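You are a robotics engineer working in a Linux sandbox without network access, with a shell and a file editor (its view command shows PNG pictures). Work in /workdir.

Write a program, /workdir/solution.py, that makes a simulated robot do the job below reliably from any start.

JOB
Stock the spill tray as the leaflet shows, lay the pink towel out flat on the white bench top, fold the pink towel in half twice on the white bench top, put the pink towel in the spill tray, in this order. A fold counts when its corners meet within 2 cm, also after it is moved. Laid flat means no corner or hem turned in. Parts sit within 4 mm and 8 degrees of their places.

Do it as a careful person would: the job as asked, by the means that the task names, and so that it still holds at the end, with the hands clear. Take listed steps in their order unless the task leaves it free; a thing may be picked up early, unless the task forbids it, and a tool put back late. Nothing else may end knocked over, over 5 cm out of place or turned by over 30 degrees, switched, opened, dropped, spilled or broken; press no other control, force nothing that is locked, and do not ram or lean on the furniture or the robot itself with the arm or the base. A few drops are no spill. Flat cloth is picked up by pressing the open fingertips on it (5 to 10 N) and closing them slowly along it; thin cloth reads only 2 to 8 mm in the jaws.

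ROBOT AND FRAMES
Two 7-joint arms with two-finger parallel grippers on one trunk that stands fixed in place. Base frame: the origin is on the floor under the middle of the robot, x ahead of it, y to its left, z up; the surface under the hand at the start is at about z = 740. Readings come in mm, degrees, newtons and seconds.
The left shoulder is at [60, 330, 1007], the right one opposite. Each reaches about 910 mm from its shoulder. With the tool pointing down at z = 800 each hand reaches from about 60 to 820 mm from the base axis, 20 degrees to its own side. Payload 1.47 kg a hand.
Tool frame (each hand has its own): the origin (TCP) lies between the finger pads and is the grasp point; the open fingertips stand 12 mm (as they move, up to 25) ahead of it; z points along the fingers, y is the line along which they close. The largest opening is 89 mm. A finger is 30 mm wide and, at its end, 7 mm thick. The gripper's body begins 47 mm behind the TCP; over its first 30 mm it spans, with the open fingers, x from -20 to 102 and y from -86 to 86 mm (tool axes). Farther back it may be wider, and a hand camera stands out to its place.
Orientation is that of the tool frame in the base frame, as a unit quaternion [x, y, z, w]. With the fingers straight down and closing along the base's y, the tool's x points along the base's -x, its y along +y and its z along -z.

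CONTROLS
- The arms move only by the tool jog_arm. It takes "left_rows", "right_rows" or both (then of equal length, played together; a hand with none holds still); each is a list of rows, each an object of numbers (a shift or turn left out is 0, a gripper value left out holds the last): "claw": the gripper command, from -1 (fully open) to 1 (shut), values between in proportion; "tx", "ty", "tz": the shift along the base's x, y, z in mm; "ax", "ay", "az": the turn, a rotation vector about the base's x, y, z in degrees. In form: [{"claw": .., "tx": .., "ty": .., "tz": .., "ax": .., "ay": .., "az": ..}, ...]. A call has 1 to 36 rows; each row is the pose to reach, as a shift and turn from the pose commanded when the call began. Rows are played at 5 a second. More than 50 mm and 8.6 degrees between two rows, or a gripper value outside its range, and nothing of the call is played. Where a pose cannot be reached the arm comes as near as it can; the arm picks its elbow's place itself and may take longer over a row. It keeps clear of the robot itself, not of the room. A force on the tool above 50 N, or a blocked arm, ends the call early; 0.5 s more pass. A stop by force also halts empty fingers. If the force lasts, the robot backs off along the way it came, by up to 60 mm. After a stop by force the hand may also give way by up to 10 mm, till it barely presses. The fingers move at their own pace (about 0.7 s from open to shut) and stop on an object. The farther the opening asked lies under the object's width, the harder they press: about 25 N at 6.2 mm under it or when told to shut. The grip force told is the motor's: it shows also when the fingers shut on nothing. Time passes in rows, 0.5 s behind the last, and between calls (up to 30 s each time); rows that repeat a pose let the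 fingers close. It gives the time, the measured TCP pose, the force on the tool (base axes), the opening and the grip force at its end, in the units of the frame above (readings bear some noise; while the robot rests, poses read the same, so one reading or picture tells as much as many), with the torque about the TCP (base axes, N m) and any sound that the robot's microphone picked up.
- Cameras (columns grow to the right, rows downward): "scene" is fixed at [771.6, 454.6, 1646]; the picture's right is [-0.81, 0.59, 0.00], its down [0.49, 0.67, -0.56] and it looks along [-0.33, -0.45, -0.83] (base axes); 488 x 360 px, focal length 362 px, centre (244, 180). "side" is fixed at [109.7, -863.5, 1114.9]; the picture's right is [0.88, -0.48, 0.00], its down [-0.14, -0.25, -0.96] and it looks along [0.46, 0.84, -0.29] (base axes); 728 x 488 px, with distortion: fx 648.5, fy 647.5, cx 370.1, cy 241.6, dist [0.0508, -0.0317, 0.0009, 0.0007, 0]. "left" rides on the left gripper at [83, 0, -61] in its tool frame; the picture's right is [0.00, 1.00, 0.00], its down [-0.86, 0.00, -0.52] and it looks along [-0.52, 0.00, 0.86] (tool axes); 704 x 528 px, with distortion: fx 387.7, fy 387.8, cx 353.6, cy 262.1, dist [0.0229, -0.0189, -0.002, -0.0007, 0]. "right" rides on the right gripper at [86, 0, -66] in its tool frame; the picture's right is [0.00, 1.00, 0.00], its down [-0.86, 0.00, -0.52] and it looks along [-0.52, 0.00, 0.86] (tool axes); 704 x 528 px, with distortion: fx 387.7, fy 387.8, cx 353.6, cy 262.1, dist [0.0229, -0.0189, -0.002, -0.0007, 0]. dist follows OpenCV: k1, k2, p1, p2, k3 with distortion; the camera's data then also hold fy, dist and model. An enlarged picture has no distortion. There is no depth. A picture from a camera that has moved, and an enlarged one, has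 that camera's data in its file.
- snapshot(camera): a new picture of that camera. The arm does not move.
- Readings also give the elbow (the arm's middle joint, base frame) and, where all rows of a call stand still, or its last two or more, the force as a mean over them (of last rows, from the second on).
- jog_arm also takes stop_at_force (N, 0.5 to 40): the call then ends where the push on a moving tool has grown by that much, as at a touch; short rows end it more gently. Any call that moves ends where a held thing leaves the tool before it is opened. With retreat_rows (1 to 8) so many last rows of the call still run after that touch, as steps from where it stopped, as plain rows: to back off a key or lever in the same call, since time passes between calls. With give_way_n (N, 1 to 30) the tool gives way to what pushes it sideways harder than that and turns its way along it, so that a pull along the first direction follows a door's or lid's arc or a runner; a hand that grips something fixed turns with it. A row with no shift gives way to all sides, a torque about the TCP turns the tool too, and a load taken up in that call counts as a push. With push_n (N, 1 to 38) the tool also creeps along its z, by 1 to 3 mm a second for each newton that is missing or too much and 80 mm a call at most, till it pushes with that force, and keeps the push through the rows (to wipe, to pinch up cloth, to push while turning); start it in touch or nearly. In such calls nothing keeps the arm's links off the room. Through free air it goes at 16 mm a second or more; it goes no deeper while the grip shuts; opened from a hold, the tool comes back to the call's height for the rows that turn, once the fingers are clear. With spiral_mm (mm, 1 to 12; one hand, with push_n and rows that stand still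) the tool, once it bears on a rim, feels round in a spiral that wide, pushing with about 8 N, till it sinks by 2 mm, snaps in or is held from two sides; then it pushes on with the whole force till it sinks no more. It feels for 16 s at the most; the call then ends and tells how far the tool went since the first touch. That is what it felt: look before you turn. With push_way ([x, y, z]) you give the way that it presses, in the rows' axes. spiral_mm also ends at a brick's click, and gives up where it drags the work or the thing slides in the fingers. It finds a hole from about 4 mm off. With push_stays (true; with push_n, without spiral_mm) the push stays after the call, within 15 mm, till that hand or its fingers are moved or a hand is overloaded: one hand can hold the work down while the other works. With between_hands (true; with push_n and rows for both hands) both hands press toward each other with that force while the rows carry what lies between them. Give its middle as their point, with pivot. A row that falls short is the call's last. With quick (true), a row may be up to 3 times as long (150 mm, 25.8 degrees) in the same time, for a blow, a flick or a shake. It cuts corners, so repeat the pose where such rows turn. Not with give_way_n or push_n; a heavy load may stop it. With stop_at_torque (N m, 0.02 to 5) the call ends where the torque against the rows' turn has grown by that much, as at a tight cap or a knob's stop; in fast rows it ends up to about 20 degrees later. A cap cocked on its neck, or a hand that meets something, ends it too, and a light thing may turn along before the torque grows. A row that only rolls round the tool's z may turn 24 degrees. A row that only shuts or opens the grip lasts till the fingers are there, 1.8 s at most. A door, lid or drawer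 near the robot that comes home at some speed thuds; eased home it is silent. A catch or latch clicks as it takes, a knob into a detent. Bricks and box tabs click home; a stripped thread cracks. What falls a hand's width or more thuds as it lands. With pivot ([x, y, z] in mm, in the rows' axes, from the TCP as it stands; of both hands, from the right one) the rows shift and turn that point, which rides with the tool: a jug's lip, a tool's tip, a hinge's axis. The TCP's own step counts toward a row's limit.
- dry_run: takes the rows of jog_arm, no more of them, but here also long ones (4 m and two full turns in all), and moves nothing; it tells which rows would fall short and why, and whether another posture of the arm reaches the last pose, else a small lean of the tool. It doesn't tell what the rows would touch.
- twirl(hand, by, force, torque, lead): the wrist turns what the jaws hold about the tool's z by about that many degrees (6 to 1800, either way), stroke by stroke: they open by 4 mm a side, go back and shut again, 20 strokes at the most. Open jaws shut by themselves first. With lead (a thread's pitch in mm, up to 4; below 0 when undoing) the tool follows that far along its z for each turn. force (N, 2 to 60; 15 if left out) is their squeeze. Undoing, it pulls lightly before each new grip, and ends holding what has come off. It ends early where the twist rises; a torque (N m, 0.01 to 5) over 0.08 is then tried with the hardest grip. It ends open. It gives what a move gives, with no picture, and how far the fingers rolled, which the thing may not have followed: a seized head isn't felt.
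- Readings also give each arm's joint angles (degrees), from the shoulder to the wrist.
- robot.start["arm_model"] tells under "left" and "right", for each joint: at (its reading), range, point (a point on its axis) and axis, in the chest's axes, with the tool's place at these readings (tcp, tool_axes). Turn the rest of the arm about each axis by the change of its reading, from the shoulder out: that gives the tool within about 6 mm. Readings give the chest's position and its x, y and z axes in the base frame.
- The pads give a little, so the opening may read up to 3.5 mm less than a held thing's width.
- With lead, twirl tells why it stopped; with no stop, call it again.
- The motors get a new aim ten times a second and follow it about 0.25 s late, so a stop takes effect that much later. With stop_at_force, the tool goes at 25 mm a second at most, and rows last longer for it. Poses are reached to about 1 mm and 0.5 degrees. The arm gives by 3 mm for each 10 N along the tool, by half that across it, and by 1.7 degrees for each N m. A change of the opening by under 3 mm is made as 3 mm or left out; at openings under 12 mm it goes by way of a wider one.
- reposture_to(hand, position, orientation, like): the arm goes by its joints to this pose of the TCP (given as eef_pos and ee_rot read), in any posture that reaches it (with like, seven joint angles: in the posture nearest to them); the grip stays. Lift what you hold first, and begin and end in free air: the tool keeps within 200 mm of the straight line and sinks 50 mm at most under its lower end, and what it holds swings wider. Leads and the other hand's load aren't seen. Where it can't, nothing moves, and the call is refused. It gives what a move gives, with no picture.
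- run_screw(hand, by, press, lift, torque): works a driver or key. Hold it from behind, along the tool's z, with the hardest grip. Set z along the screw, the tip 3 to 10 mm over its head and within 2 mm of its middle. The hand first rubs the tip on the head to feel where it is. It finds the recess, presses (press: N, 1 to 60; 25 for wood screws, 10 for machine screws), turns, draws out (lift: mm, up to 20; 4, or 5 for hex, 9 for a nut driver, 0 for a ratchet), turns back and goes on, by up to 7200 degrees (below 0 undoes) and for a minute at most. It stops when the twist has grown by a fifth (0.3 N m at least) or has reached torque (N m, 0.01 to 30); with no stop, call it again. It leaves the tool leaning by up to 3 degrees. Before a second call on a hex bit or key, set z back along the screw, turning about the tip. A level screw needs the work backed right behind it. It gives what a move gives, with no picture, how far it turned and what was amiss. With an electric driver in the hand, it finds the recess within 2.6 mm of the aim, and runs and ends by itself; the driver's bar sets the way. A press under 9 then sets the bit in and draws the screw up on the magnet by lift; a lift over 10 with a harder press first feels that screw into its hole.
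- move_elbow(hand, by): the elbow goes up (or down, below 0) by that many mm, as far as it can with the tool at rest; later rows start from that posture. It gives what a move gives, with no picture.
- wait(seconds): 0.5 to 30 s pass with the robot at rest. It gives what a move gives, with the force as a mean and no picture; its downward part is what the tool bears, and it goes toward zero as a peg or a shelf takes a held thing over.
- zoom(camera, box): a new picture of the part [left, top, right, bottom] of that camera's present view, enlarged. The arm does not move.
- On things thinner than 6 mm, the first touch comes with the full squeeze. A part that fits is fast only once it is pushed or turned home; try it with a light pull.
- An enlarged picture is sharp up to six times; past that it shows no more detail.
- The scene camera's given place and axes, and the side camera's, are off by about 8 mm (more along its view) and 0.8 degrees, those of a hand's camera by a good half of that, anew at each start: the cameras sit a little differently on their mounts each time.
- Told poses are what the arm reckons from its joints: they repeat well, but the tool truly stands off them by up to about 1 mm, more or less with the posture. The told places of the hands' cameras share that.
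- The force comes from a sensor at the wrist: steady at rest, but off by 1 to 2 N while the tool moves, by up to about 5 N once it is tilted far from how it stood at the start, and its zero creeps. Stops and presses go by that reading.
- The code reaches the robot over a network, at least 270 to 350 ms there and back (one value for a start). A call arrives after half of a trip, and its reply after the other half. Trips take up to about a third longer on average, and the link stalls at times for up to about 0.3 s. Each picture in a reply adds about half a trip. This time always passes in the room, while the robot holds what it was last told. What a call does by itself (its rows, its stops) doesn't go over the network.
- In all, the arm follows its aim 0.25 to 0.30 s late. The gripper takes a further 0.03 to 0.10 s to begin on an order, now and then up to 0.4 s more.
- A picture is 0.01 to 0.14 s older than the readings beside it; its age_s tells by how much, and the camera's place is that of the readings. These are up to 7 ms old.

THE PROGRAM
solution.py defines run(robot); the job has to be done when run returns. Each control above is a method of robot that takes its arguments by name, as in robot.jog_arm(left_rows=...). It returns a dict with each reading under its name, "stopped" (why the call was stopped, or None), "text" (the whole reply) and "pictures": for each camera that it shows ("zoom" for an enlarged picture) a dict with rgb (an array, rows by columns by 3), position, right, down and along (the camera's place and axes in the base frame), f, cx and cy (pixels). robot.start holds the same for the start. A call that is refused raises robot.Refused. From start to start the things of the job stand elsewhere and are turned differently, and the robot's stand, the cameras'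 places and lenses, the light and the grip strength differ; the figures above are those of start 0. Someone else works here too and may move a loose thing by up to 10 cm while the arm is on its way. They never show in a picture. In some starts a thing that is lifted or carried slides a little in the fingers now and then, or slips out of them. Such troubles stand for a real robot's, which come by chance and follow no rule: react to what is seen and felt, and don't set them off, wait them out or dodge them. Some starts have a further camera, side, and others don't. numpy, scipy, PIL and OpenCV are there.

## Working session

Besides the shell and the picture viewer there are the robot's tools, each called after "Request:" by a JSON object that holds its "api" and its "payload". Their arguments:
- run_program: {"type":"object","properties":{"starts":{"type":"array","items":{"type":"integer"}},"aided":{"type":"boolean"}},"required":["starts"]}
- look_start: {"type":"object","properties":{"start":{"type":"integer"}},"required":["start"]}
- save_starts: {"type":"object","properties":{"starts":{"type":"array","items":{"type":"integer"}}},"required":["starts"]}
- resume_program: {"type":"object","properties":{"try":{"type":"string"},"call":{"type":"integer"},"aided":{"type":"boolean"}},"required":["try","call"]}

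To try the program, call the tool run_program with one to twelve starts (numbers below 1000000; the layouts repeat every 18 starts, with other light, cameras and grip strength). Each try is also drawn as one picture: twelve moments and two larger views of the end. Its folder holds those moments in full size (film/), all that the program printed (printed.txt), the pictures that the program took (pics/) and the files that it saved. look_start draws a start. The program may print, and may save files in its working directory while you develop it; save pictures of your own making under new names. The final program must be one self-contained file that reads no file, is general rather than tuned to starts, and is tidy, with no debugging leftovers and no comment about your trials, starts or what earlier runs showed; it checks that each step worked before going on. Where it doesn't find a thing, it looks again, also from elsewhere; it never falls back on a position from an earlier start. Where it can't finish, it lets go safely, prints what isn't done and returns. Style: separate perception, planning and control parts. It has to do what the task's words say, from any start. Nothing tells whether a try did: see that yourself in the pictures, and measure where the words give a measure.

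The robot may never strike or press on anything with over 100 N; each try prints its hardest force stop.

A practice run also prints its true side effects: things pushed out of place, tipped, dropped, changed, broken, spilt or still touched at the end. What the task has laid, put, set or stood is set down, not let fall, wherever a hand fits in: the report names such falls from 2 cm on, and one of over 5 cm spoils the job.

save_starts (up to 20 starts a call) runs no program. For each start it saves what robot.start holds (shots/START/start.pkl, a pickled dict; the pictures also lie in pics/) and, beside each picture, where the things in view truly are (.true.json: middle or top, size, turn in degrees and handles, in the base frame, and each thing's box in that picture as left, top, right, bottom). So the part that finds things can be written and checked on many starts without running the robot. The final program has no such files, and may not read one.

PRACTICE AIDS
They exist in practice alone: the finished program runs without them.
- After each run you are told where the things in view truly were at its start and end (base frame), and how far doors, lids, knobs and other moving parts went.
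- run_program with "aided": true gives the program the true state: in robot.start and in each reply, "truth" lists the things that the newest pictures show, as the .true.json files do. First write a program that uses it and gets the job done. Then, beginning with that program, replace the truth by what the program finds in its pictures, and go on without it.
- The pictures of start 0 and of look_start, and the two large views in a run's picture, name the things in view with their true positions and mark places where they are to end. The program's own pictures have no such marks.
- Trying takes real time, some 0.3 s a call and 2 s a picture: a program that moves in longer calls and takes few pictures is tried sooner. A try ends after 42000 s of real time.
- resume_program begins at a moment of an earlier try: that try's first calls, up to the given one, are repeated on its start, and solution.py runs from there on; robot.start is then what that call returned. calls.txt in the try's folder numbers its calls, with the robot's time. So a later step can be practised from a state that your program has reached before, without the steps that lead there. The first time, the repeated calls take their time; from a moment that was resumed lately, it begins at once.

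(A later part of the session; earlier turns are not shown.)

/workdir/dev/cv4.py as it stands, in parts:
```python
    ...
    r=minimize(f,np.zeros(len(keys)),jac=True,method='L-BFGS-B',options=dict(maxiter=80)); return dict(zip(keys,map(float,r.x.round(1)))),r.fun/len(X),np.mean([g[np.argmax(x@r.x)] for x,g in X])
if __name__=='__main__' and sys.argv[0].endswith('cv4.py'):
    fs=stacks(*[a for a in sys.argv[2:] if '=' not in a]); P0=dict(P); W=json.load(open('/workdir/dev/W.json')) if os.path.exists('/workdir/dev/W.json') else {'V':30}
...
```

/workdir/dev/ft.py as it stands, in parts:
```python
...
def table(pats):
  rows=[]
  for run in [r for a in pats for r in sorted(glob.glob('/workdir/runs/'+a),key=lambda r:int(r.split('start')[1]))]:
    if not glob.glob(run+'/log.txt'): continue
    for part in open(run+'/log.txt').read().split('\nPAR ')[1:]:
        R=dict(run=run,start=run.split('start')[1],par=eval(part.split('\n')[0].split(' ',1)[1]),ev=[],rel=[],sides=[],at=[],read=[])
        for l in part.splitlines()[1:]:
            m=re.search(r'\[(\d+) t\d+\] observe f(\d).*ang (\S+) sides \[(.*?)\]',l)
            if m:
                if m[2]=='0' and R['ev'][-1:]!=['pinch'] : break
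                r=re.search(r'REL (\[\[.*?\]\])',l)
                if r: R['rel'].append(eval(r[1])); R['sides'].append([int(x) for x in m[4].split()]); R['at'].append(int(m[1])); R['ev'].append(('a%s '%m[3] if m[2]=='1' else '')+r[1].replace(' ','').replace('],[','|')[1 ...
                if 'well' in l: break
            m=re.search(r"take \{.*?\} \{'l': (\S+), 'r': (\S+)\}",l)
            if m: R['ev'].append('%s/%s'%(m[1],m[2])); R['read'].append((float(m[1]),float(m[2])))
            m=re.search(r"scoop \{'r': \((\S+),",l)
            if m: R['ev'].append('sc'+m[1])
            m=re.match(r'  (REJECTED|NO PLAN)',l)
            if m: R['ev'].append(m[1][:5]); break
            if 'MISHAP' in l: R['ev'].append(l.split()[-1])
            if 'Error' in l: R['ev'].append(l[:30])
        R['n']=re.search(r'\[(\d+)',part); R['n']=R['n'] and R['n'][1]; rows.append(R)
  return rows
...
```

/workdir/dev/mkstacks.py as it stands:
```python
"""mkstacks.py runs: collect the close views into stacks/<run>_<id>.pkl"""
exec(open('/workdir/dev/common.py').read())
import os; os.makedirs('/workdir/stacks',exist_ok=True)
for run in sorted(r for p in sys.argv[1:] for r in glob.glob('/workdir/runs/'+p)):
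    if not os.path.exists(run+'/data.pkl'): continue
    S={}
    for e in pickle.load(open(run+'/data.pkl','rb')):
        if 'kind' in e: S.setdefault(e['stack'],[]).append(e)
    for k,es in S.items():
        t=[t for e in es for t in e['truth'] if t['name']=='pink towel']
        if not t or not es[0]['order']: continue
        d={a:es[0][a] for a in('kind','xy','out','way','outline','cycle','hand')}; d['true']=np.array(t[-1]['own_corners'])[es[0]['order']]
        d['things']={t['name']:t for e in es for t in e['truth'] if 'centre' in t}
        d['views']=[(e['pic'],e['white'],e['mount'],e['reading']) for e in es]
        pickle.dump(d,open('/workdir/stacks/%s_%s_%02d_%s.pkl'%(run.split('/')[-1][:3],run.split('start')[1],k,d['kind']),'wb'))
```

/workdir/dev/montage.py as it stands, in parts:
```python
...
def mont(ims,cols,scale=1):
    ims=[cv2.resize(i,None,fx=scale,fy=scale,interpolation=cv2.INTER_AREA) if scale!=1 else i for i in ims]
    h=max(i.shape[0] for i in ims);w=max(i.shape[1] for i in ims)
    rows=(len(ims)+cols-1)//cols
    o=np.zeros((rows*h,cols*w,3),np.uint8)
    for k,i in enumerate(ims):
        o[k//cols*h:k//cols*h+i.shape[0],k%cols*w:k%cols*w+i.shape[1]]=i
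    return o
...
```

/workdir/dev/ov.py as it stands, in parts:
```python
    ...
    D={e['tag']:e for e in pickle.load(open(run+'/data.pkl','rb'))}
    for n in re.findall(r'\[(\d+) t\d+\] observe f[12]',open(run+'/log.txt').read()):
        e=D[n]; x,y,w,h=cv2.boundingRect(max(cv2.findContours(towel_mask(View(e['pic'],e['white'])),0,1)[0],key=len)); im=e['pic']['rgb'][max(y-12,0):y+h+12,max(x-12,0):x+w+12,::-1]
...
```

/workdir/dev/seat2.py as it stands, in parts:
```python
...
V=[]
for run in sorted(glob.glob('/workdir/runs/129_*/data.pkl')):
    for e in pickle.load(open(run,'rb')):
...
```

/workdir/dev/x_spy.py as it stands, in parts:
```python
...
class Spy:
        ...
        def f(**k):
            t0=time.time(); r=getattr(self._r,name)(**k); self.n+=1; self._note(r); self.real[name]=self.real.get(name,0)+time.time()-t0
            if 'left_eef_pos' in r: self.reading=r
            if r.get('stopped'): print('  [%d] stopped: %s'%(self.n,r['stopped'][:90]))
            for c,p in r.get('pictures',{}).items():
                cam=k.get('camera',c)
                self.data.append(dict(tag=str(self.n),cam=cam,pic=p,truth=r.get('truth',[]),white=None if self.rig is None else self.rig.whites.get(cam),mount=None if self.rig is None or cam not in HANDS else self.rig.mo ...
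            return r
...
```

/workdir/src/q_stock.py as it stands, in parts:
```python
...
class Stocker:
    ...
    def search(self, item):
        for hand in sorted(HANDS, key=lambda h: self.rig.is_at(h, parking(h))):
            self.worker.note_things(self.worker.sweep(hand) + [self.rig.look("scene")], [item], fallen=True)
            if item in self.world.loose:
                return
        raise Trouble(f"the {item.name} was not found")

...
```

Request:
{"api": "run_program", "payload": {"starts": [74,84,85,86,87,88,89,94,95,96,97,101], "aided": true}}

```text
start 74: the program ran to its end; ended at 1340 s after 609 calls; force stops 0; side effects: none; picture: runs/132_start74/film.png
truly, at the start (base frame, mm): spill tray middle [429.0, -270.0, 756.0], turned 54.0 degrees; disinfectant bottle middle [503.0, 354.0, 796.0], turned -141.0 degrees; absorbent shaker middle [464.0, 249.0, 785.0], turned 12.0 degrees; glove pack middle [371.0, 421.0, 782.0], turned -113.0 degrees; waste bag roll middle [417.0, 346.0, 787.0], turned -64.0 degrees; wipe pack middle [677.0, 159.0, 777.0], turned -98.0 degrees; pink towel middle [420.0, 26.0, 761.0], its own corners [[448.0, 39.0, 743.0], [465.0, -98.0, 743.0], [296.0, -46.0, 743.0], [453.0, 50.0, 806.0]], 30% lying open; white bench top top [578.0, -80.0, 740.0], turned -90.0 degrees; spill tray top [457.0, -290.0, 744.0], turned 54.0 degrees; leaflet middle [740.0, -155.0, 873.0], turned -89.0 degrees
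truly, at the end (base frame, mm): spill tray middle [429.0, -270.0, 756.0], turned 54.0 degrees; disinfectant bottle middle [294.0, -289.0, 800.0], turned -178.0 degrees; absorbent shaker middle [326.0, -245.0, 789.0], turned -144.0 degrees; glove pack middle [356.0, -206.0, 786.0], turned -126.0 degrees; waste bag roll middle [379.0, -173.0, 791.0], turned -89.0 degrees; wipe pack middle [407.0, -135.0, 781.0], turned -126.0 degrees; pink towel middle [451.0, -284.0, 757.0], its own corners [[445.0, -397.0, 747.0], [449.0, -386.0, 771.0], [441.0, -396.0, 758.0], [437.0, -400.0, 749.0]], 26% lying open; white bench top top [578.0, -80.0, 740.0], turned -90.0 degrees; spill tray top [457.0, -290.0, 744.0], turned 54.0 degrees

start 84: the program ran to its end; ended at 2100 s after 906 calls; force stops 0; side effects: none; picture: runs/132_start84/film.png
truly, at the start (base frame, mm): spill tray middle [457.0, -449.0, 756.0], turned -4.0 degrees; disinfectant bottle middle [473.0, 359.0, 796.0], turned -40.0 degrees; absorbent shaker middle [567.0, 18.0, 785.0], turned -109.0 degrees; glove pack middle [610.0, 305.0, 782.0], turned 158.0 degrees; waste bag roll middle [338.0, 252.0, 787.0], turned -167.0 degrees; wipe pack middle [596.0, 129.0, 777.0], turned 128.0 degrees; pink towel middle [391.0, 61.0, 760.0], its own corners [[408.0, 86.0, 743.0], [495.0, -24.0, 743.0], [322.0, -46.0, 743.0], [365.0, 104.0, 793.0]], 33% lying open; white bench top top [578.0, -80.0, 740.0], turned -90.0 degrees; spill tray top [455.0, -484.0, 744.0], turned -4.0 degrees; leaflet middle [754.0, -288.0, 873.0], turned -99.0 degrees
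truly, at the end (base frame, mm): spill tray middle [458.0, -449.0, 756.0], turned -4.0 degrees; disinfectant bottle middle [369.0, -343.0, 800.0], turned -74.0 degrees; absorbent shaker middle [423.0, -348.0, 789.0], turned -158.0 degrees; glove pack middle [474.0, -351.0, 786.0], turned 175.0 degrees; waste bag roll middle [515.0, -354.0, 791.0], turned 117.0 degrees; wipe pack middle [560.0, -358.0, 781.0], turned 86.0 degrees; pink towel middle [500.0, 213.0, 744.0], its own corners [[610.0, 44.0, 743.0], [627.0, 408.0, 745.0], [352.0, 392.0, 744.0], [387.0, 20.0, 758.0]], 98% lying open; white bench top top [578.0, -80.0, 740.0], turned -90.0 degrees; spill tray top [455.0, -484.0, 744.0], turned -4.0 degrees

start 85: the program ran to its end; ended at 2048 s after 891 calls; force stops 0; side effects: none; picture: runs/132_start85/film.png
truly, at the start (base frame, mm): spill tray middle [446.0, -359.0, 756.0], turned -130.0 degrees; disinfectant bottle middle [592.0, 127.0, 796.0], turned 109.0 degrees; absorbent shaker middle [351.0, 292.0, 785.0], turned -172.0 degrees; glove pack middle [300.0, 142.0, 782.0], turned -68.0 degrees; waste bag roll middle [553.0, -38.0, 787.0], turned -175.0 degrees; wipe pack middle [468.0, 178.0, 777.0], turned -111.0 degrees; pink towel middle [449.0, 3.0, 758.0], its own corners [[464.0, 27.0, 743.0], [524.0, -104.0, 743.0], [376.0, -128.0, 744.0], [425.0, 167.0, 743.0]], 39% lying open; white bench top top [578.0, -130.0, 740.0], turned -90.0 degrees; spill tray top [419.0, -337.0, 744.0], turned -130.0 degrees
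truly, at the end (base frame, mm): spill tray middle [446.0, -359.0, 756.0], turned -130.0 degrees; disinfectant bottle middle [584.0, -351.0, 800.0], turned -52.0 degrees; absorbent shaker middle [548.0, -392.0, 789.0], turned -18.0 degrees; glove pack middle [516.0, -430.0, 786.0], turned 50.0 degrees; waste bag roll middle [487.0, -463.0, 791.0], turned 69.0 degrees; wipe pack middle [459.0, -496.0, 781.0], turned 49.0 degrees; pink towel middle [425.0, -340.0, 758.0], its own corners [[444.0, -231.0, 747.0], [433.0, -239.0, 779.0], [443.0, -231.0, 758.0], [445.0, -229.0, 752.0]], 25% lying open; white bench top top [578.0, -130.0, 740.0], turned -90.0 degrees; spill tray top [419.0, -337.0, 744.0], turned -130.0 degrees

start 86: the program ran to its end; ended at 314 s after 173 calls; force stops 0; side effects: none; picture: runs/132_start86/film.png
truly, at the start (base frame, mm): spill tray middle [505.0, -258.0, 756.0], turned -137.0 degrees; disinfectant bottle middle [738.0, 168.0, 796.0], turned 45.0 degrees; absorbent shaker middle [656.0, 280.0, 785.0], turned -133.0 degrees; glove pack middle [563.0, 265.0, 782.0], turned -66.0 degrees; waste bag roll middle [554.0, 115.0, 787.0], turned 132.0 degrees; wipe pack middle [584.0, -6.0, 777.0], turned 27.0 degrees; pink towel middle [417.0, 122.0, 761.0], its own corners [[442.0, 144.0, 743.0], [466.0, 2.0, 743.0], [324.0, 16.0, 743.0], [449.0, 182.0, 783.0]], 32% lying open; white bench top top [628.0, 20.0, 740.0], turned -90.0 degrees; spill tray top [482.0, -233.0, 744.0], turned -137.0 degrees
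truly, at the end (base frame, mm): spill tray middle [505.0, -258.0, 756.0], turned -137.0 degrees; disinfectant bottle middle [364.0, -84.0, 796.0], turned 56.0 degrees; absorbent shaker middle [656.0, 280.0, 785.0], turned -133.0 degrees; glove pack middle [563.0, 265.0, 782.0], turned -66.0 degrees; waste bag roll middle [554.0, 115.0, 787.0], turned 132.0 degrees; wipe pack middle [584.0, -6.0, 777.0], turned 27.0 degrees; pink towel middle [417.0, 122.0, 761.0], its own corners [[442.0, 144.0, 743.0], [466.0, 2.0, 743.0], [324.0, 16.0, 743.0], [449.0, 182.0, 783.0]], 32% lying open; white bench top top [628.0, 20.0, 740.0], turned -90.0 degrees; spill tray top [482.0, -233.0, 744.0], turned -137.0 degrees

start 87: the program ran to its end; ended at 2449 s after 1084 calls; force stops 0; side effects: none; picture: runs/132_start87/film.png
truly, at the start (base frame, mm): spill tray middle [538.0, -334.0, 756.0], turned -130.0 degrees; disinfectant bottle middle [740.0, 359.0, 796.0], turned 106.0 degrees; absorbent shaker middle [540.0, 405.0, 785.0], turned -6.0 degrees; glove pack middle [709.0, 100.0, 782.0], turned 134.0 degrees; waste bag roll middle [598.0, 318.0, 787.0], turned 146.0 degrees; wipe pack middle [408.0, 303.0, 777.0], turned -12.0 degrees; pink towel middle [490.0, 32.0, 761.0], its own corners [[502.0, 70.0, 743.0], [590.0, -48.0, 743.0], [444.0, -83.0, 743.0], [509.0, 66.0, 805.0]], 28% lying open; white bench top top [678.0, -30.0, 740.0], turned -90.0 degrees; spill tray top [511.0, -312.0, 744.0], turned -130.0 degrees
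truly, at the end (base frame, mm): spill tray middle [538.0, -334.0, 756.0], turned -130.0 degrees; disinfectant bottle middle [675.0, -325.0, 800.0], turned -57.0 degrees; absorbent shaker middle [640.0, -366.0, 789.0], turned 129.0 degrees; glove pack middle [607.0, -404.0, 786.0], turned -130.0 degrees; waste bag roll middle [581.0, -437.0, 791.0], turned -51.0 degrees; wipe pack middle [553.0, -472.0, 781.0], turned 140.0 degrees; pink towel middle [477.0, 229.0, 761.0], its own corners [[460.0, 149.0, 743.0], [431.0, 286.0, 742.0], [499.0, 216.0, 742.0], [506.0, 83.0, 743.0]], 25% lying open; white bench top top [678.0, -30.0, 740.0], turned -90.0 degrees; spill tray top [511.0, -312.0, 744.0], turned -130.0 degrees

start 88: the program ran to its end; ended at 2103 s after 909 calls; force stops 0; side effects: none; picture: runs/132_start88/film.png
truly, at the start (base frame, mm): spill tray middle [452.0, -265.0, 756.0], turned -165.0 degrees; disinfectant bottle middle [445.0, 347.0, 796.0], turned -126.0 degrees; absorbent shaker middle [334.0, 213.0, 785.0], turned -38.0 degrees; glove pack middle [512.0, 107.0, 782.0], turned -18.0 degrees; waste bag roll middle [591.0, 297.0, 787.0], turned 66.0 degrees; wipe pack middle [630.0, 408.0, 777.0], turned 57.0 degrees; pink towel middle [329.0, 55.0, 761.0], its own corners [[349.0, 77.0, 743.0], [401.0, -48.0, 743.0], [264.0, -56.0, 743.0], [294.0, 205.0, 786.0]], 34% lying open; white bench top top [578.0, -80.0, 740.0], turned -90.0 degrees; spill tray top [443.0, -232.0, 744.0], turned -165.0 degrees; leaflet middle [768.0, -247.0, 873.0], turned -98.0 degrees
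truly, at the end (base frame, mm): spill tray middle [452.0, -265.0, 756.0], turned -165.0 degrees; disinfectant bottle middle [569.0, -335.0, 800.0], turned -170.0 degrees; absorbent shaker middle [517.0, -351.0, 789.0], turned -97.0 degrees; glove pack middle [470.0, -362.0, 786.0], turned 15.0 degrees; waste bag roll middle [427.0, -374.0, 791.0], turned 20.0 degrees; wipe pack middle [384.0, -386.0, 781.0], turned 15.0 degrees; pink towel middle [449.0, 213.0, 743.0], its own corners [[309.0, 26.0, 747.0], [305.0, 397.0, 747.0], [578.0, 401.0, 750.0], [585.0, 25.0, 743.0]], 99% lying open; white bench top top [578.0, -80.0, 740.0], turned -90.0 degrees; spill tray top [443.0, -232.0, 744.0], turned -165.0 degrees

start 89: the program ran to its end; ended at 2136 s after 913 calls; force stops 0; side effects: none; picture: runs/132_start89/film.png
truly, at the start (base frame, mm): spill tray middle [438.0, -263.0, 756.0], turned -85.0 degrees; disinfectant bottle middle [719.0, 172.0, 796.0], turned 117.0 degrees; absorbent shaker middle [451.0, 370.0, 785.0], turned 145.0 degrees; glove pack middle [488.0, 143.0, 782.0], turned -14.0 degrees; waste bag roll middle [466.0, 234.0, 787.0], turned -75.0 degrees; wipe pack middle [340.0, 345.0, 777.0], turned -148.0 degrees; pink towel middle [379.0, 37.0, 760.0], its own corners [[403.0, 72.0, 743.0], [453.0, -55.0, 743.0], [284.0, -71.0, 743.0], [380.0, 94.0, 794.0]], 30% lying open; white bench top top [578.0, -80.0, 740.0], turned -90.0 degrees; spill tray top [404.0, -267.0, 744.0], turned -85.0 degrees; leaflet middle [728.0, -194.0, 873.0], turned -97.0 degrees
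truly, at the end (base frame, mm): spill tray middle [438.0, -263.0, 756.0], turned -85.0 degrees; disinfectant bottle middle [528.0, -159.0, 800.0], turned 2.0 degrees; absorbent shaker middle [532.0, -213.0, 789.0], turned -14.0 degrees; glove pack middle [538.0, -263.0, 786.0], turned -85.0 degrees; waste bag roll middle [540.0, -305.0, 791.0], turned 155.0 degrees; wipe pack middle [546.0, -351.0, 781.0], turned 96.0 degrees; pink towel middle [376.0, 222.0, 746.0], its own corners [[298.0, 407.0, 743.0], [320.0, 36.0, 743.0], [311.0, 29.0, 751.0], [303.0, 403.0, 752.0]], 51% lying open; white bench top top [578.0, -80.0, 740.0], turned -90.0 degrees; spill tray top [404.0, -267.0, 744.0], turned -85.0 degrees

start 94: the program ran to its end; ended at 2119 s after 971 calls; force stops 0; side effects: none; picture: runs/132_start94/film.png
truly, at the start (base frame, mm): spill tray middle [388.0, -199.0, 756.0], turned -179.0 degrees; disinfectant bottle middle [307.0, 213.0, 796.0], turned -99.0 degrees; absorbent shaker middle [555.0, 251.0, 785.0], turned 101.0 degrees; glove pack middle [404.0, 327.0, 782.0], turned 59.0 degrees; waste bag roll middle [578.0, 158.0, 787.0], turned -79.0 degrees; wipe pack middle [603.0, 422.0, 777.0], turned 69.0 degrees; pink towel middle [388.0, 94.0, 758.0], its own corners [[414.0, 114.0, 743.0], [454.0, -22.0, 743.0], [296.0, -16.0, 743.0], [369.0, 263.0, 743.0]], 38% lying open; white bench top top [578.0, -30.0, 740.0], turned -90.0 degrees; spill tray top [388.0, -164.0, 744.0], turned -179.0 degrees; leaflet middle [737.0, -85.0, 873.0], turned -92.0 degrees
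truly, at the end (base frame, mm): spill tray middle [388.0, -199.0, 756.0], turned -179.0 degrees; disinfectant bottle middle [486.0, -296.0, 800.0], turned -169.0 degrees; absorbent shaker middle [431.0, -298.0, 789.0], turned 50.0 degrees; glove pack middle [381.0, -298.0, 786.0], turned 1.0 degrees; waste bag roll middle [338.0, -299.0, 791.0], turned -123.0 degrees; wipe pack middle [292.0, -300.0, 781.0], turned 1.0 degrees; pink towel middle [442.0, 212.0, 744.0], its own corners [[305.0, 400.0, 745.0], [301.0, 26.0, 743.0], [523.0, 34.0, 743.0], [582.0, 399.0, 745.0]], 97% lying open; white bench top top [578.0, -30.0, 740.0], turned -90.0 degrees; spill tray top [388.0, -164.0, 744.0], turned -179.0 degrees

start 95: the program ran to its end; ended at 2119 s after 899 calls; force stops 0; side effects: none; picture: runs/132_start95/film.png
truly, at the start (base frame, mm): spill tray middle [544.0, -403.0, 756.0], turned 38.0 degrees; disinfectant bottle middle [695.0, 284.0, 796.0], turned -37.0 degrees; absorbent shaker middle [441.0, 190.0, 785.0], turned 105.0 degrees; glove pack middle [758.0, 162.0, 782.0], turned -99.0 degrees; waste bag roll middle [746.0, -96.0, 787.0], turned 18.0 degrees; wipe pack middle [499.0, -160.0, 777.0], turned 79.0 degrees; pink towel middle [468.0, 37.0, 761.0], its own corners [[481.0, 65.0, 743.0], [559.0, -49.0, 743.0], [397.0, -85.0, 743.0], [471.0, 85.0, 805.0]], 29% lying open; white bench top top [678.0, -130.0, 740.0], turned -90.0 degrees; spill tray top [565.0, -430.0, 744.0], turned 38.0 degrees
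truly, at the end (base frame, mm): spill tray middle [544.0, -403.0, 756.0], turned 38.0 degrees; disinfectant bottle middle [408.0, -385.0, 800.0], turned -28.0 degrees; absorbent shaker middle [451.0, -351.0, 789.0], turned 49.0 degrees; glove pack middle [490.0, -321.0, 786.0], turned -142.0 degrees; waste bag roll middle [523.0, -295.0, 791.0], turned 26.0 degrees; wipe pack middle [560.0, -267.0, 781.0], turned 38.0 degrees; pink towel middle [501.0, 225.0, 743.0], its own corners [[372.0, 416.0, 743.0], [360.0, 41.0, 743.0], [636.0, 33.0, 745.0], [645.0, 407.0, 745.0]], 100% lying open; white bench top top [678.0, -130.0, 740.0], turned -90.0 degrees; spill tray top [566.0, -430.0, 744.0], turned 38.0 degrees

start 96: the program ran to its end; ended at 942 s after 442 calls; force stops 0; side effects: none; picture: runs/132_start96/film.png
truly, at the start (base frame, mm): spill tray middle [459.0, -249.0, 756.0], turned 113.0 degrees; disinfectant bottle middle [452.0, 320.0, 796.0], turned -176.0 degrees; absorbent shaker middle [686.0, 292.0, 785.0], turned 66.0 degrees; glove pack middle [488.0, 69.0, 782.0], turned 42.0 degrees; waste bag roll middle [359.0, 245.0, 787.0], turned -103.0 degrees; wipe pack middle [509.0, -19.0, 777.0], turned -80.0 degrees; pink towel middle [352.0, 43.0, 759.0], its own corners [[378.0, 68.0, 743.0], [414.0, -66.0, 743.0], [264.0, -63.0, 743.0], [337.0, 102.0, 777.0]], 33% lying open; white bench top top [578.0, -80.0, 740.0], turned -90.0 degrees; spill tray top [491.0, -235.0, 744.0], turned 113.0 degrees; leaflet middle [750.0, -210.0, 873.0], turned -91.0 degrees
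truly, at the end (base frame, mm): spill tray middle [459.0, -249.0, 756.0], turned 113.0 degrees; disinfectant bottle middle [407.0, -376.0, 800.0], turned -123.0 degrees; absorbent shaker middle [385.0, -324.0, 789.0], turned 120.0 degrees; glove pack middle [365.0, -281.0, 786.0], turned 113.0 degrees; waste bag roll middle [349.0, -242.0, 791.0], turned -59.0 degrees; wipe pack middle [330.0, -200.0, 781.0], turned -67.0 degrees; pink towel middle [497.0, -245.0, 757.0], its own corners [[410.0, -187.0, 747.0], [405.0, -185.0, 771.0], [406.0, -178.0, 758.0], [405.0, -175.0, 748.0]], 26% lying open; white bench top top [578.0, -80.0, 740.0], turned -90.0 degrees; spill tray top [491.0, -235.0, 744.0], turned 113.0 degrees

start 97: the program ran to its end; ended at 2058 s after 857 calls; force stops 0; side effects: none; picture: runs/132_start97/film.png
truly, at the start (base frame, mm): spill tray middle [535.0, -371.0, 756.0], turned 117.0 degrees; disinfectant bottle middle [429.0, 226.0, 796.0], turned 31.0 degrees; absorbent shaker middle [671.0, 198.0, 785.0], turned -61.0 degrees; glove pack middle [837.0, 176.0, 782.0], turned -168.0 degrees; waste bag roll middle [572.0, -154.0, 787.0], turned -56.0 degrees; wipe pack middle [577.0, 311.0, 777.0], turned -154.0 degrees; pink towel middle [522.0, 19.0, 760.0], its own corners [[540.0, 43.0, 743.0], [610.0, -70.0, 743.0], [456.0, -109.0, 743.0], [522.0, 76.0, 806.0]], 33% lying open; white bench top top [678.0, -130.0, 740.0], turned -90.0 degrees; spill tray top [565.0, -355.0, 744.0], turned 117.0 degrees
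truly, at the end (base frame, mm): spill tray middle [535.0, -371.0, 756.0], turned 117.0 degrees; disinfectant bottle middle [491.0, -501.0, 800.0], turned 88.0 degrees; absorbent shaker middle [466.0, -451.0, 789.0], turned -5.0 degrees; glove pack middle [443.0, -408.0, 786.0], turned 116.0 degrees; waste bag roll middle [424.0, -371.0, 791.0], turned -29.0 degrees; wipe pack middle [404.0, -330.0, 781.0], turned -63.0 degrees; pink towel middle [460.0, 167.0, 755.0], its own corners [[456.0, 386.0, 761.0], [494.0, 175.0, 743.0], [361.0, 20.0, 743.0], [456.0, 138.0, 800.0]], 38% lying open; white bench top top [678.0, -130.0, 740.0], turned -90.0 degrees; spill tray top [565.0, -355.0, 744.0], turned 117.0 degrees

start 101: the program ran to its end; ended at 2390 s after 1023 calls; force stops 0; side effects: none; picture: runs/132_start101/film.png
truly, at the start (base frame, mm): spill tray middle [464.0, -403.0, 756.0], turned -169.0 degrees; disinfectant bottle middle [457.0, 301.0, 796.0], turned 32.0 degrees; absorbent shaker middle [670.0, 161.0, 785.0], turned 103.0 degrees; glove pack middle [444.0, 178.0, 782.0], turned 90.0 degrees; waste bag roll middle [262.0, 197.0, 787.0], turned 137.0 degrees; wipe pack middle [628.0, -170.0, 777.0], turned 75.0 degrees; pink towel middle [339.0, 33.0, 761.0], its own corners [[352.0, 64.0, 743.0], [411.0, -63.0, 743.0], [251.0, -76.0, 743.0], [391.0, 77.0, 787.0]], 28% lying open; white bench top top [578.0, -80.0, 740.0], turned -90.0 degrees; spill tray top [457.0, -369.0, 744.0], turned -169.0 degrees; leaflet middle [767.0, -200.0, 873.0], turned -89.0 degrees
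truly, at the end (base frame, mm): spill tray middle [464.0, -403.0, 756.0], turned -169.0 degrees; disinfectant bottle middle [578.0, -481.0, 800.0], turned -1.0 degrees; absorbent shaker middle [524.0, -491.0, 789.0], turned 69.0 degrees; glove pack middle [475.0, -501.0, 786.0], turned 11.0 degrees; waste bag roll middle [433.0, -509.0, 791.0], turned 123.0 degrees; wipe pack middle [389.0, -519.0, 781.0], turned 102.0 degrees; pink towel middle [425.0, 225.0, 754.0], its own corners [[422.0, 320.0, 743.0], [455.0, 68.0, 773.0], [353.0, 165.0, 743.0], [367.0, 426.0, 743.0]], 38% lying open; white bench top top [578.0, -80.0, 740.0], turned -90.0 degrees; spill tray top [457.0, -369.0, 744.0], turned -169.0 degrees
```

```bash
cd /workdir && cat > dev/wt.py <<'E'
"""wt.py runs : table of whole runs"""
import re,sys,glob
def table(pats):
  rows=[]
  for run in [r for a in pats for r in sorted(glob.glob('/workdir/runs/'+a),key=lambda r:int(r.split('start')[1]))]:
    R=None; passes=0; s=run.split('start')[1]; take=''
    for l in open(run+'/log.txt'):
        m=re.search(r"take \{.*?\} \{'l': (\S+), 'r': (\S+)\}",l)
        if m: take='%s/%s'%(m[1],m[2])
        m=re.search(r"take \{.*?\} \{'r': (\S+)\}",l)
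        if m: take=m[1]
        if re.search(r'fold_once $',l): R=dict(run=run,start=s,n=re.search(r'\[(\d+)',l)[1],ev=['p%d'%passes],rel=[],ang=None,at=[],read=[take]); rows.append(R); passes=0
        if re.search(r'(fold_again|put_in_tray) $',l): R['ev'].append(take); R['read'].append(take)
        m=re.search(r'\[(\d+) t\d+\] observe f(\d).*ang (\S+) sides \[(.*?)\]',l)
        if m:
            if m[2]=='0': passes+=1
            r=re.search(r'REL (\[\[.*?\]\])',l)
            if r: R['rel'].append(eval(r[1])); R['at'].append(int(m[1])); R['ang']=R['ang'] if R['ang'] is not None else int(m[3]); R['ev'].append(('a%s '%m[3] if m[2]=='1' else '')+r[1].replace(' ','').replace('],[','|')[1:-1]+(' M'+re.search(r'max (\d+)',l)[1] if 'max' in l else '')+('W' if 'well' in l else ''))
        m=re.search(r'GAP \w+ (\S+) \((\d+), (\[.*?\])',l)
        if m: R['ev'].append('(%s v%s s%d)'%(m[1],m[2],min(eval(m[3]))))
        if R and not passes:
            for k in('NO PLAN','FAILED','LOST','recover'):
                if k in l: R['ev'].append(k)
        if re.match('Done|Stopped|\w*Error',l): rows.append(dict(run=run,start=s,n='end',ev=['p%d'%passes,l[:40].strip()],rel=[]))
  return rows
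if __name__=='__main__':
    for R in table(sys.argv[1:]): print(R['start']+'@'+R['n'],*R['ev'])
E
python3 dev/wt.py '132_*' 2>/dev/null; cut -c1-220 runs/132_start86/log.txt | head -50
```

```text
74@498 p11 a5 [5,14|3,5] 6.7/11.3 [5,1|4,2|-6,3] M11 (11.0 v7 s8) 16.1 [7,-5|2,-4|-11,-3] M18W (18.1 v9 s23)
74@end p0 Done: the tray is stocked, and the folde
84@308 p4 a-8 [6,13|-2,1] 11.2/10.2 [2,-2|3,3|-10,-2] M13 (13.9 v9 s7) 18.2 [12,-6|4,2|-9,3] M22W (22.4 v9 s16) FAILED recover
84@568 p7 a0 [14,14|1,3] 6.7/11.2 [3,1|-7,6|-15,0] M18 (17.0 v9 s12) 15.7 [15,-6|9,-2|-4,-1] M19W (21.4 v9 s11)
84@761 p3 a-4 [7,18|0,0] 11.2/10.9 [0,0|2,-6|-33,-9] M35 (33.1 v9 s14)
84@end p3 Stopped: dev time is up. Not done: lay t
85@271 p5 a1 [-5,13|0,2] 10.8/11.2 [2,1|3,-5|-10,-2] M13 (14.3 v8 s16) 15.6 [13,-6|8,-11|-7,-2] M20W (21.2 v9 s24) FAILED recover
85@506 p6 a11 [-62,5|-17,-17]
85@591 p2 a-6 [13,14|-2,6] 12.0/8.7 [6,0|6,5|-9,-4] M16 (None v8 s5)
85@781 p5 a9 [8,14|1,6] 7.2/10.1 [4,0|3,1|-6,-1] M10 (11.2 v7 s9) 15.6 [2,1|-1,1|-13,3] M15W (16.1 v9 s8)
85@end p0 Done: the tray is stocked, and the folde
86@end p0 Stopped: the disinfectant bottle is not
87@444 p5 a3 [8,18|-2,8] 6.4/7.6 [9,-1|10,7|12,0] M12 (None v8 s0)
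87@610 p5 a-6 [2,13|-3,4] 6.9/6.9 [5,-1|7,2|-8,1] M15 (None v7 s1)
87@760 p3 a-1 [-4,10|-5,-1] 11.3/9.9 [0,-6|0,-8|-12,-2] M13 (13.4 v8 s18) 15.6 [-2,-4|-2,-3|-16,7] M18W (19.4 v9 s14)
87@964 p4 a13 [6,10|-2,1] 10.8/9.7 [1,2|3,1|-12,2] M15 (14.0 v8 s9) 14.7 [15,-4|18,-9|-2,-1] M20W (21.2 v9 s20)
87@end p0 Stopped: dev time is up. Not done: lay t
88@274 p5 a5 [4,14|0,2] 11.2/10.5 [1,0|-3,0|-12,0] M13 (13.0 v9 s9) 16.8 [12,-12|7,-10|-3,-8] M17W (None v6 s5)
88@467 p4 a4 [10,16|-1,7] 6.0/8.5 [6,-2|5,5|-1,5] M10 (None v7 s2)
88@640 p4 a-4 [8,14|-1,0] 11.2/8.0 [0,-1|0,4|-6,-1] M7 (7.8 v8 s6) 17.5 [3,-7|0,4|-11,4] M18W (18.9 v6 s14)
88@800 p2 a8 [13,14|0,7] 7.2/8.5 [7,0|6,6|-2,6] M11 (None v8 s0)
88@end p2 Stopped: dev time is up. Not done: lay t
89@290 p4 a1 [11,9|5,-1] 10.9/9.1 [-2,4|1,4|-14,-2] M16 (16.2 v8 s5) 16.0 [1,-2|0,-1|-18,0] M19W (19.1 v8 s8)
89@530 p6 a-4 [7,11|3,0] 10.4/9.1 [0,2|1,2|-15,-4] M16 (17.1 v7 s5) 17.6 [9,-1|3,3|-14,4] M23W (22.6 v8 s6)
89@757 p6 a7 [5,13|-2,4] 10.9/10.4 [3,-2|-3,1|-13,3] M16 (14.9 v9 s9) 15.7 [3,-8|-5,-6|-20,1] M25W (25.1 v8 s7) FAILED recover
89@end p2 Stopped: dev time is up. Not done: lay t
94@256 p2 a10 [6,11|5,4] 11.2/8.4 [3,6|5,-1|-8,-1] M13 (13.9 v8 s5) 15.6 [15,1|11,-3|-5,0] M20W (21.0 v7 s6)
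94@439 p3 a3 [7,10|1,1] 10.8/10.3 [1,1|3,0|-9,-1] M12 (12.2 v8 s5) 15.2 [24,-12|19,-9|4,-8] M26W (27.3 v7 s13) FAILED recover
94@665 p5 a6 [8,12|1,2] 7.3/10.3 [3,0|10,1|7,5] M10 (None v8 s1)
94@817 p3 a-4 [3,13|1,-1] 10.8/11.7 [-1,1|2,-2|-18,-4] M20 (20.1 v8 s15)
94@end p3 Stopped: dev time is up. Not done: lay t
95@326 p7 a6 [10,10|2,0] 7.2/9.9 [0,2|3,3|-6,-1] M10 (None v8 s4) FAILED recover
95@538 p6 a-5 [6,19|-8,8] 10.8/8.4 [10,-7|12,-1|8,-3] M12 (None v8 s3)
95@724 p5 a8 [7,12|-2,3] 8.1/10.5 [3,-2|1,1|-13,-2] M16 (16.3 v9 s8) 16.8 [7,-9|1,-5|-13,-4] M20W (19.9 v9 s21)
95@end p2 Stopped: dev time is up. Not done: lay t
96@336 p6 a3 [0,12|3,5] 11.2/7.6 [4,4|2,2|-7,4] M11 (11.2 v9 s9) 15.2 [13,0|10,0|4,4] M13W (12.0 v7 s5)
96@end p0 Done: the tray is stocked, and the folde
97@263 p3 a-7 [4,15|-6,4] 11.2/7.7 [6,-4|5,4|-7,2] M14 (None v7 s2)
97@498 p7 a-6 [4,16|1,0] 10.9/9.9 [0,1|-5,-1|-12,-3] M12 (13.9 v8 s17) 16.6 [2,-5|-11,-2|-19,2] M22W (22.8 v7 s15)
97@end p11 Stopped: dev time is up. Not done: lay t
101@326 p7 a2 [2,14|-2,3] 11.1/10.1 [4,-2|5,-5|-9,-5] M14 (14.0 v8 s15) 16.4 [5,-4|2,-7|-15,-3] M20W (20.0 v9 s18)
101@545 p5 a-4 [10,13|3,-2] 10.7/7.6 [-1,3|1,3|-16,-2] M17 (None v8 s4)
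101@759 p5 a-5 [6,14|2,0] 11.1/8.4 [1,3|1,1|-12,-3] M13 (14.3 v7 s13) 16.0 [2,-1|-5,1|-20,1] M22W (23.1 v9 s15)
101@949 p3 a6 [5,15|-6,2] 10.7/8.0 [2,-7|1,-2|-7,2] M12 (None v8 s3)
101@end p0 Stopped: dev time is up. Not done: lay t
  [7 t13] fit_tray 0.71
  [7 t13] fit_tray 0.71
  [16 t29] fit_tray 0.89
  [22 t41] fit_tray 0.94
  [31 t56] measure ('left', 'disinfec', '[0.5 0.6 0. ] 0.0 up | z740 tilt0')
  [33 t59] measure ('left', 'disinfec', '[0.4 0.5 0. ] 0.0 up | z740 tilt0')
  [38 t70] take ('left', True, 'lean', 18, False)
  [40] stopped: stopped in row 12 (left hand): the force on the tool changed by as much as was asked; the 
  [42 t84] relay [-0.6  0.4  0. ] 0.0 up | z740 tilt0
  [47 t95] measure ('right', 'disinfec', '[ 0.7 -0.5  0. ] 0.0 up | z740 tilt0')
  [49 t97] measure ('right', 'disinfec', '[-0. -1.  0.] 0.0 up | z740 tilt0')
  [54 t108] take ('right', True, 'lean', 0, True)
  [55] stopped: stopped in row 4 (right hand): the held thing left the tool; the commanded pose is now the
  [60 t114] measure ('right', 'disinfec', None)
  [66 t124] search [-21.4  63.8 -36. ] 0.0 LYING 114 | z740 tilt0
  [69 t130] measure ('right', 'disinfec', None)
  [69 t130] take ('right', False, 'lean', 52, False)
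  [75 t138] search [-26.2  61.8 -36. ] 0.0 LYING 108 | z740 tilt0
  [78 t145] measure ('right', 'disinfec', None)
  [78 t145] take ('right', False, 'lean', 52, False)
  [84 t153] search [-21.5  63.5 -36. ] 0.0 LYING 114 | z740 tilt0
  [87 t159] measure ('right', 'disinfec', None)
  [87 t159] take ('right', False, 'lean', 52, False)
  [93 t168] search [-21.4  63.5 -36. ] 0.0 LYING 114 | z740 tilt0
  [96 t175] measure ('right', 'disinfec', None)
  [96 t175] take ('right', False, 'lean', 52, False)
  [102 t183] search [-16.9  66.2 -36. ] 0.0 LYING 119 | z740 tilt0
  [105 t190] measure ('right', 'disinfec', None)
  [105 t190] take ('right', False, 'lean', 44, False)
  [111 t198] search [-26.1  61.8 -36. ] 0.0 LYING 108 | z740 tilt0
  [114 t206] measure ('right', 'disinfec', None)
  [114 t206] take ('right', False, 'lean', 52, False)
  [120 t216] search [-51.3 154.9 -36. ] 0.0 LYING -78 | z740 tilt0
  [123 t225] measure ('right', 'disinfec', None)
  [123 t225] take ('right', False, 'lean', 52, False)
  [130 t237] search [-26.6  62.2 -36. ] 0.0 LYING 108 | z740 tilt0
  [133 t243] measure ('right', 'disinfec', None)
  [133 t243] take ('right', False, 'lean', 52, False)
  [139 t252] search [-26.   61.9 -36. ] 0.0 LYING 108 | z740 tilt0
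  [142 t259] measure ('right', 'disinfec', None)
  [142 t259] take ('right', False, 'lean', 52, False)
  [148 t267] search [-21.5  63.2 -36. ] 0.0 LYING 114 | z740 tilt0
  [151 t273] measure ('right', 'disinfec', None)
  [151 t273] take ('right', False, 'lean', 52, False)
  [157 t281] search [-21.   63.5 -36. ] 0.0 LYING 114 | z740 tilt0
  [160 t289] measure ('right', 'disinfec', None)
  [160 t289] take ('right', False, 'lean', 52, False)
  [166 t297] search [-26.1  62.5 -36. ] 0.0 LYING 108 | z740 tilt0
  [169 t303] measure ('right', 'disinfec', None)
  [169 t303] take ('right', False, 'lean', 52, False)
```

```bash
cd /workdir && export OMP_NUM_THREADS=1 OPENBLAS_NUM_THREADS=1 && python3 dev/mkstacks.py '132_*' && ls stacks/132* | wc -l; sed -n '/^def overlap/,/^def spot_in_hand/p' src/d_percept2.py; ls runs/132_start86/pics | grep png | tr '\n' ' ' | cut -c1-500; python3 - <<'E'
exec(open('/workdir/dev/common.py').read())
fs=sorted(glob.glob('/workdir/runs/132_start86/pics/*.png')); fs=[f for f in fs if 46<=int(f.split('/')[-1][:3])<=69]; print([f.split('/')[-1] for f in fs])
cv2.imwrite('/workdir/view/a.png',mont([cv2.resize(cv2.imread(f),(440,330)) for f in fs],4))
E
```

```text
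51
def overlap(first, second):
    """Shared area over joint area of two convex outlines."""
    shared = cv2.intersectConvexConvex(first.astype(np.float32), second.astype(np.float32))[0]
    return max(shared, 0.0) / max(area_of(first) + area_of(second) - shared, 1e-6)


def middle_of(outline):
    moments = cv2.moments(np.asarray(outline, np.float32))
    return np.array([moments["m10"], moments["m01"]]) / max(moments["m00"], 1e-6)


def blobs(view, item):
    """Convex outlines of the patches of an item's colour; patches that a label parts are also given joined."""
    mask = tint_mask(view, item.tint).astype(np.uint8)
    outlines = [hull_of(contour[:, 0]) for contour in cv2.findContours(mask, cv2.RETR_EXTERNAL,
                                                                      cv2.CHAIN_APPROX_SIMPLE)[0]]
    outlines = sorted((o for o in outlines if area_of(o) > 12), key=area_of, reverse=True)[:10]
    joined = [hull_of(np.vstack(pair)) for pair in itertools.combinations(outlines, 2)
              if area_of(hull_of(np.vstack(pair))) < 3.5 * sum(map(area_of, pair))]
    return outlines + joined


def edge_share(view, solids, slack):
    """How much of these solids' outlines runs within so many millimetres of an edge in the picture, from 0 to 1."""
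    pixels, ways = map(np.concatenate, zip(*(along_outline(silhouette(view, solid), 3.0) for solid in solids)))
    reach = max(2.0, round(slack / view.pixel_size(solids[0].mean(0))))
    steps = np.arange(-reach - 1.5, reach + 1.6)
    profile = sample(colours(view)[0], pixels[:, None] + steps[None, :, None] * across(ways.T).T[:, None])
    change = np.linalg.norm(profile[:, 3:] - profile[:, :-3], axis=2).max(1)
    seen = view.shows(pixels, reach + 2)
    return float(np.clip(change[seen] / 8 - 0.5, 0, 1).sum() / max(seen.sum(), 0.7 * len(seen)))


def coloured_parts(item, axes, level):
    """What may show an item's colour. Where it stands in the well, the yellow light may leave only its top."""
    tinted = item_solid(item, tinted=True)
    return [tinted, tinted[tinted[:, 2] == item.height]] if level == TRAY_FLOOR and axes[2, 2] > 0.9 else [tinted]


def likeness(view, item, frame, part, blob):
    """How well this part of the item in this pose explains a patch of its colour, from 0 to 1."""
    score = overlap(silhouette(view, frame.to_base(part)), blob)
    if score < 0.4 or part[:, 2].min() == 0:
        return score
    return score * min(0.55 + 0.55 * edge_share(view, [frame.to_base(item_body(item))], 1.5), 1.0)


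def mark_contrast(view, item, frame):
    """Above 0 where the item's mark lies at the end where this pose has it, on the side that faces the camera."""
    corners = cross_section(item.size)
    side = max((corners + np.roll(corners, 1, 0)) / 2, key=lambda xy: unit(xy) @ frame.to_local(view.position)[:2])

    def level(height):
        patch = [[at_height(side + aside * across(unit(side)), height + up) for aside in range(-5, 6)] for up in range(-4, 5)]
        return sample(colours(view)[1], view.project(frame.to_base(patch)))[..., item.mark[1]].mean()
    return level(item.height - item.mark[0]) - level(item.mark[0])


def end_for_end(item, frame):
    return Frame(frame.to_base(item.height * UP), turn3(180 * UP) @ frame.axes)


def as_before(view, item, frame, before):
    """A lying item's pose with its top where it was before, unless its mark clearly shows otherwise."""
    if before is None or frame.axes[:, 2] @ before.axes[:, 2] > -0.9 or item.tinted_from:
        return frame
    return frame if mark_contrast(view, item, frame) > 0.12 else end_for_end(item, frame)


def attitudes(item, fallen):
    upright = [turn3(yaw * UP) for yaw in ([0.0] if item.is_round else np.arange(0.0, 180.0, 10.0))]
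    lying = [turn3(yaw * UP) @ turn3([0.0, 90.0, 0.0]) @ turn3(roll * UP)
             for yaw in np.arange(0.0, 360.0 if item.tinted_from else 180.0, 6.0)
             for roll in ([0.0] if len(set(item.size)) == 1 else [0.0, 90.0])]
    return upright + lying if fallen else upright


def spot_item(view, item, levels_at, fallen):
    """Poses in which the item may rest, best first, each with its likeness; lying ones too if it may have fallen."""
    tinted = item_solid(item, tinted=True)
    found = []
    for blob in blobs(view, item):
        middle = middle_of(blob)
        rough = view.on_level(middle, BENCH_Z + tinted[:, 2].mean())
        if not 0.1 < area_of(blob) * view.pixel_size(rough) ** 2 / (item.tinted_size[0] * np.ptp(tinted[:, 2])) < 5:
            continue
        tries = []
        for level, axes in itertools.product(levels_at(rough[:2]), attitudes(item, fallen)):
            for part in coloured_parts(item, axes, level):
                frame = resting(item, rough[:2], axes, level)
                z = frame.to_base(part)[:, 2].mean()
                for _ in range(2):
                    drawn = middle_of(silhouette(view, frame.to_base(part)))
                    frame = replace(frame, pos=frame.pos + view.on_level(middle, z) - view.on_level(drawn, z))
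                tries.append((likeness(view, item, frame, part, blob) - (0.0 if frame.is_upright else 0.05), frame))
        if tries:
            score, frame = max(tries, key=lambda entry: entry[0])
            if not frame.is_upright and not item.tinted_from and mark_contrast(view, item, frame) < 0:
                frame = end_for_end(item, frame)
            found.append((score, frame))
    return sorted(found, key=lambda entry: -entry[0])


def spot_in_hand(view, item, held):
000_left.png 000_right.png 000_scene.png 000_side.png 006_scene.png 008_right.png 011_right.png 013_right.png 017_right.png 020_right.png 025_left.png 028_left.png 031_left.png 034_left.png 035_scene.png 039_left.png 041_left.png 060_right.png 063_right.png 075_right.png 076_right.png 080_right.png 083_right.png 084_scene.png 087_right.png 091_right.png 093_right.png 094_scene.png 097_right.png 101_right.png 103_right.png 104_scene.png 107_right.png 111_right.png 113_right.png 114_scene.png 117_
['060_right.png', '063_right.png']
```

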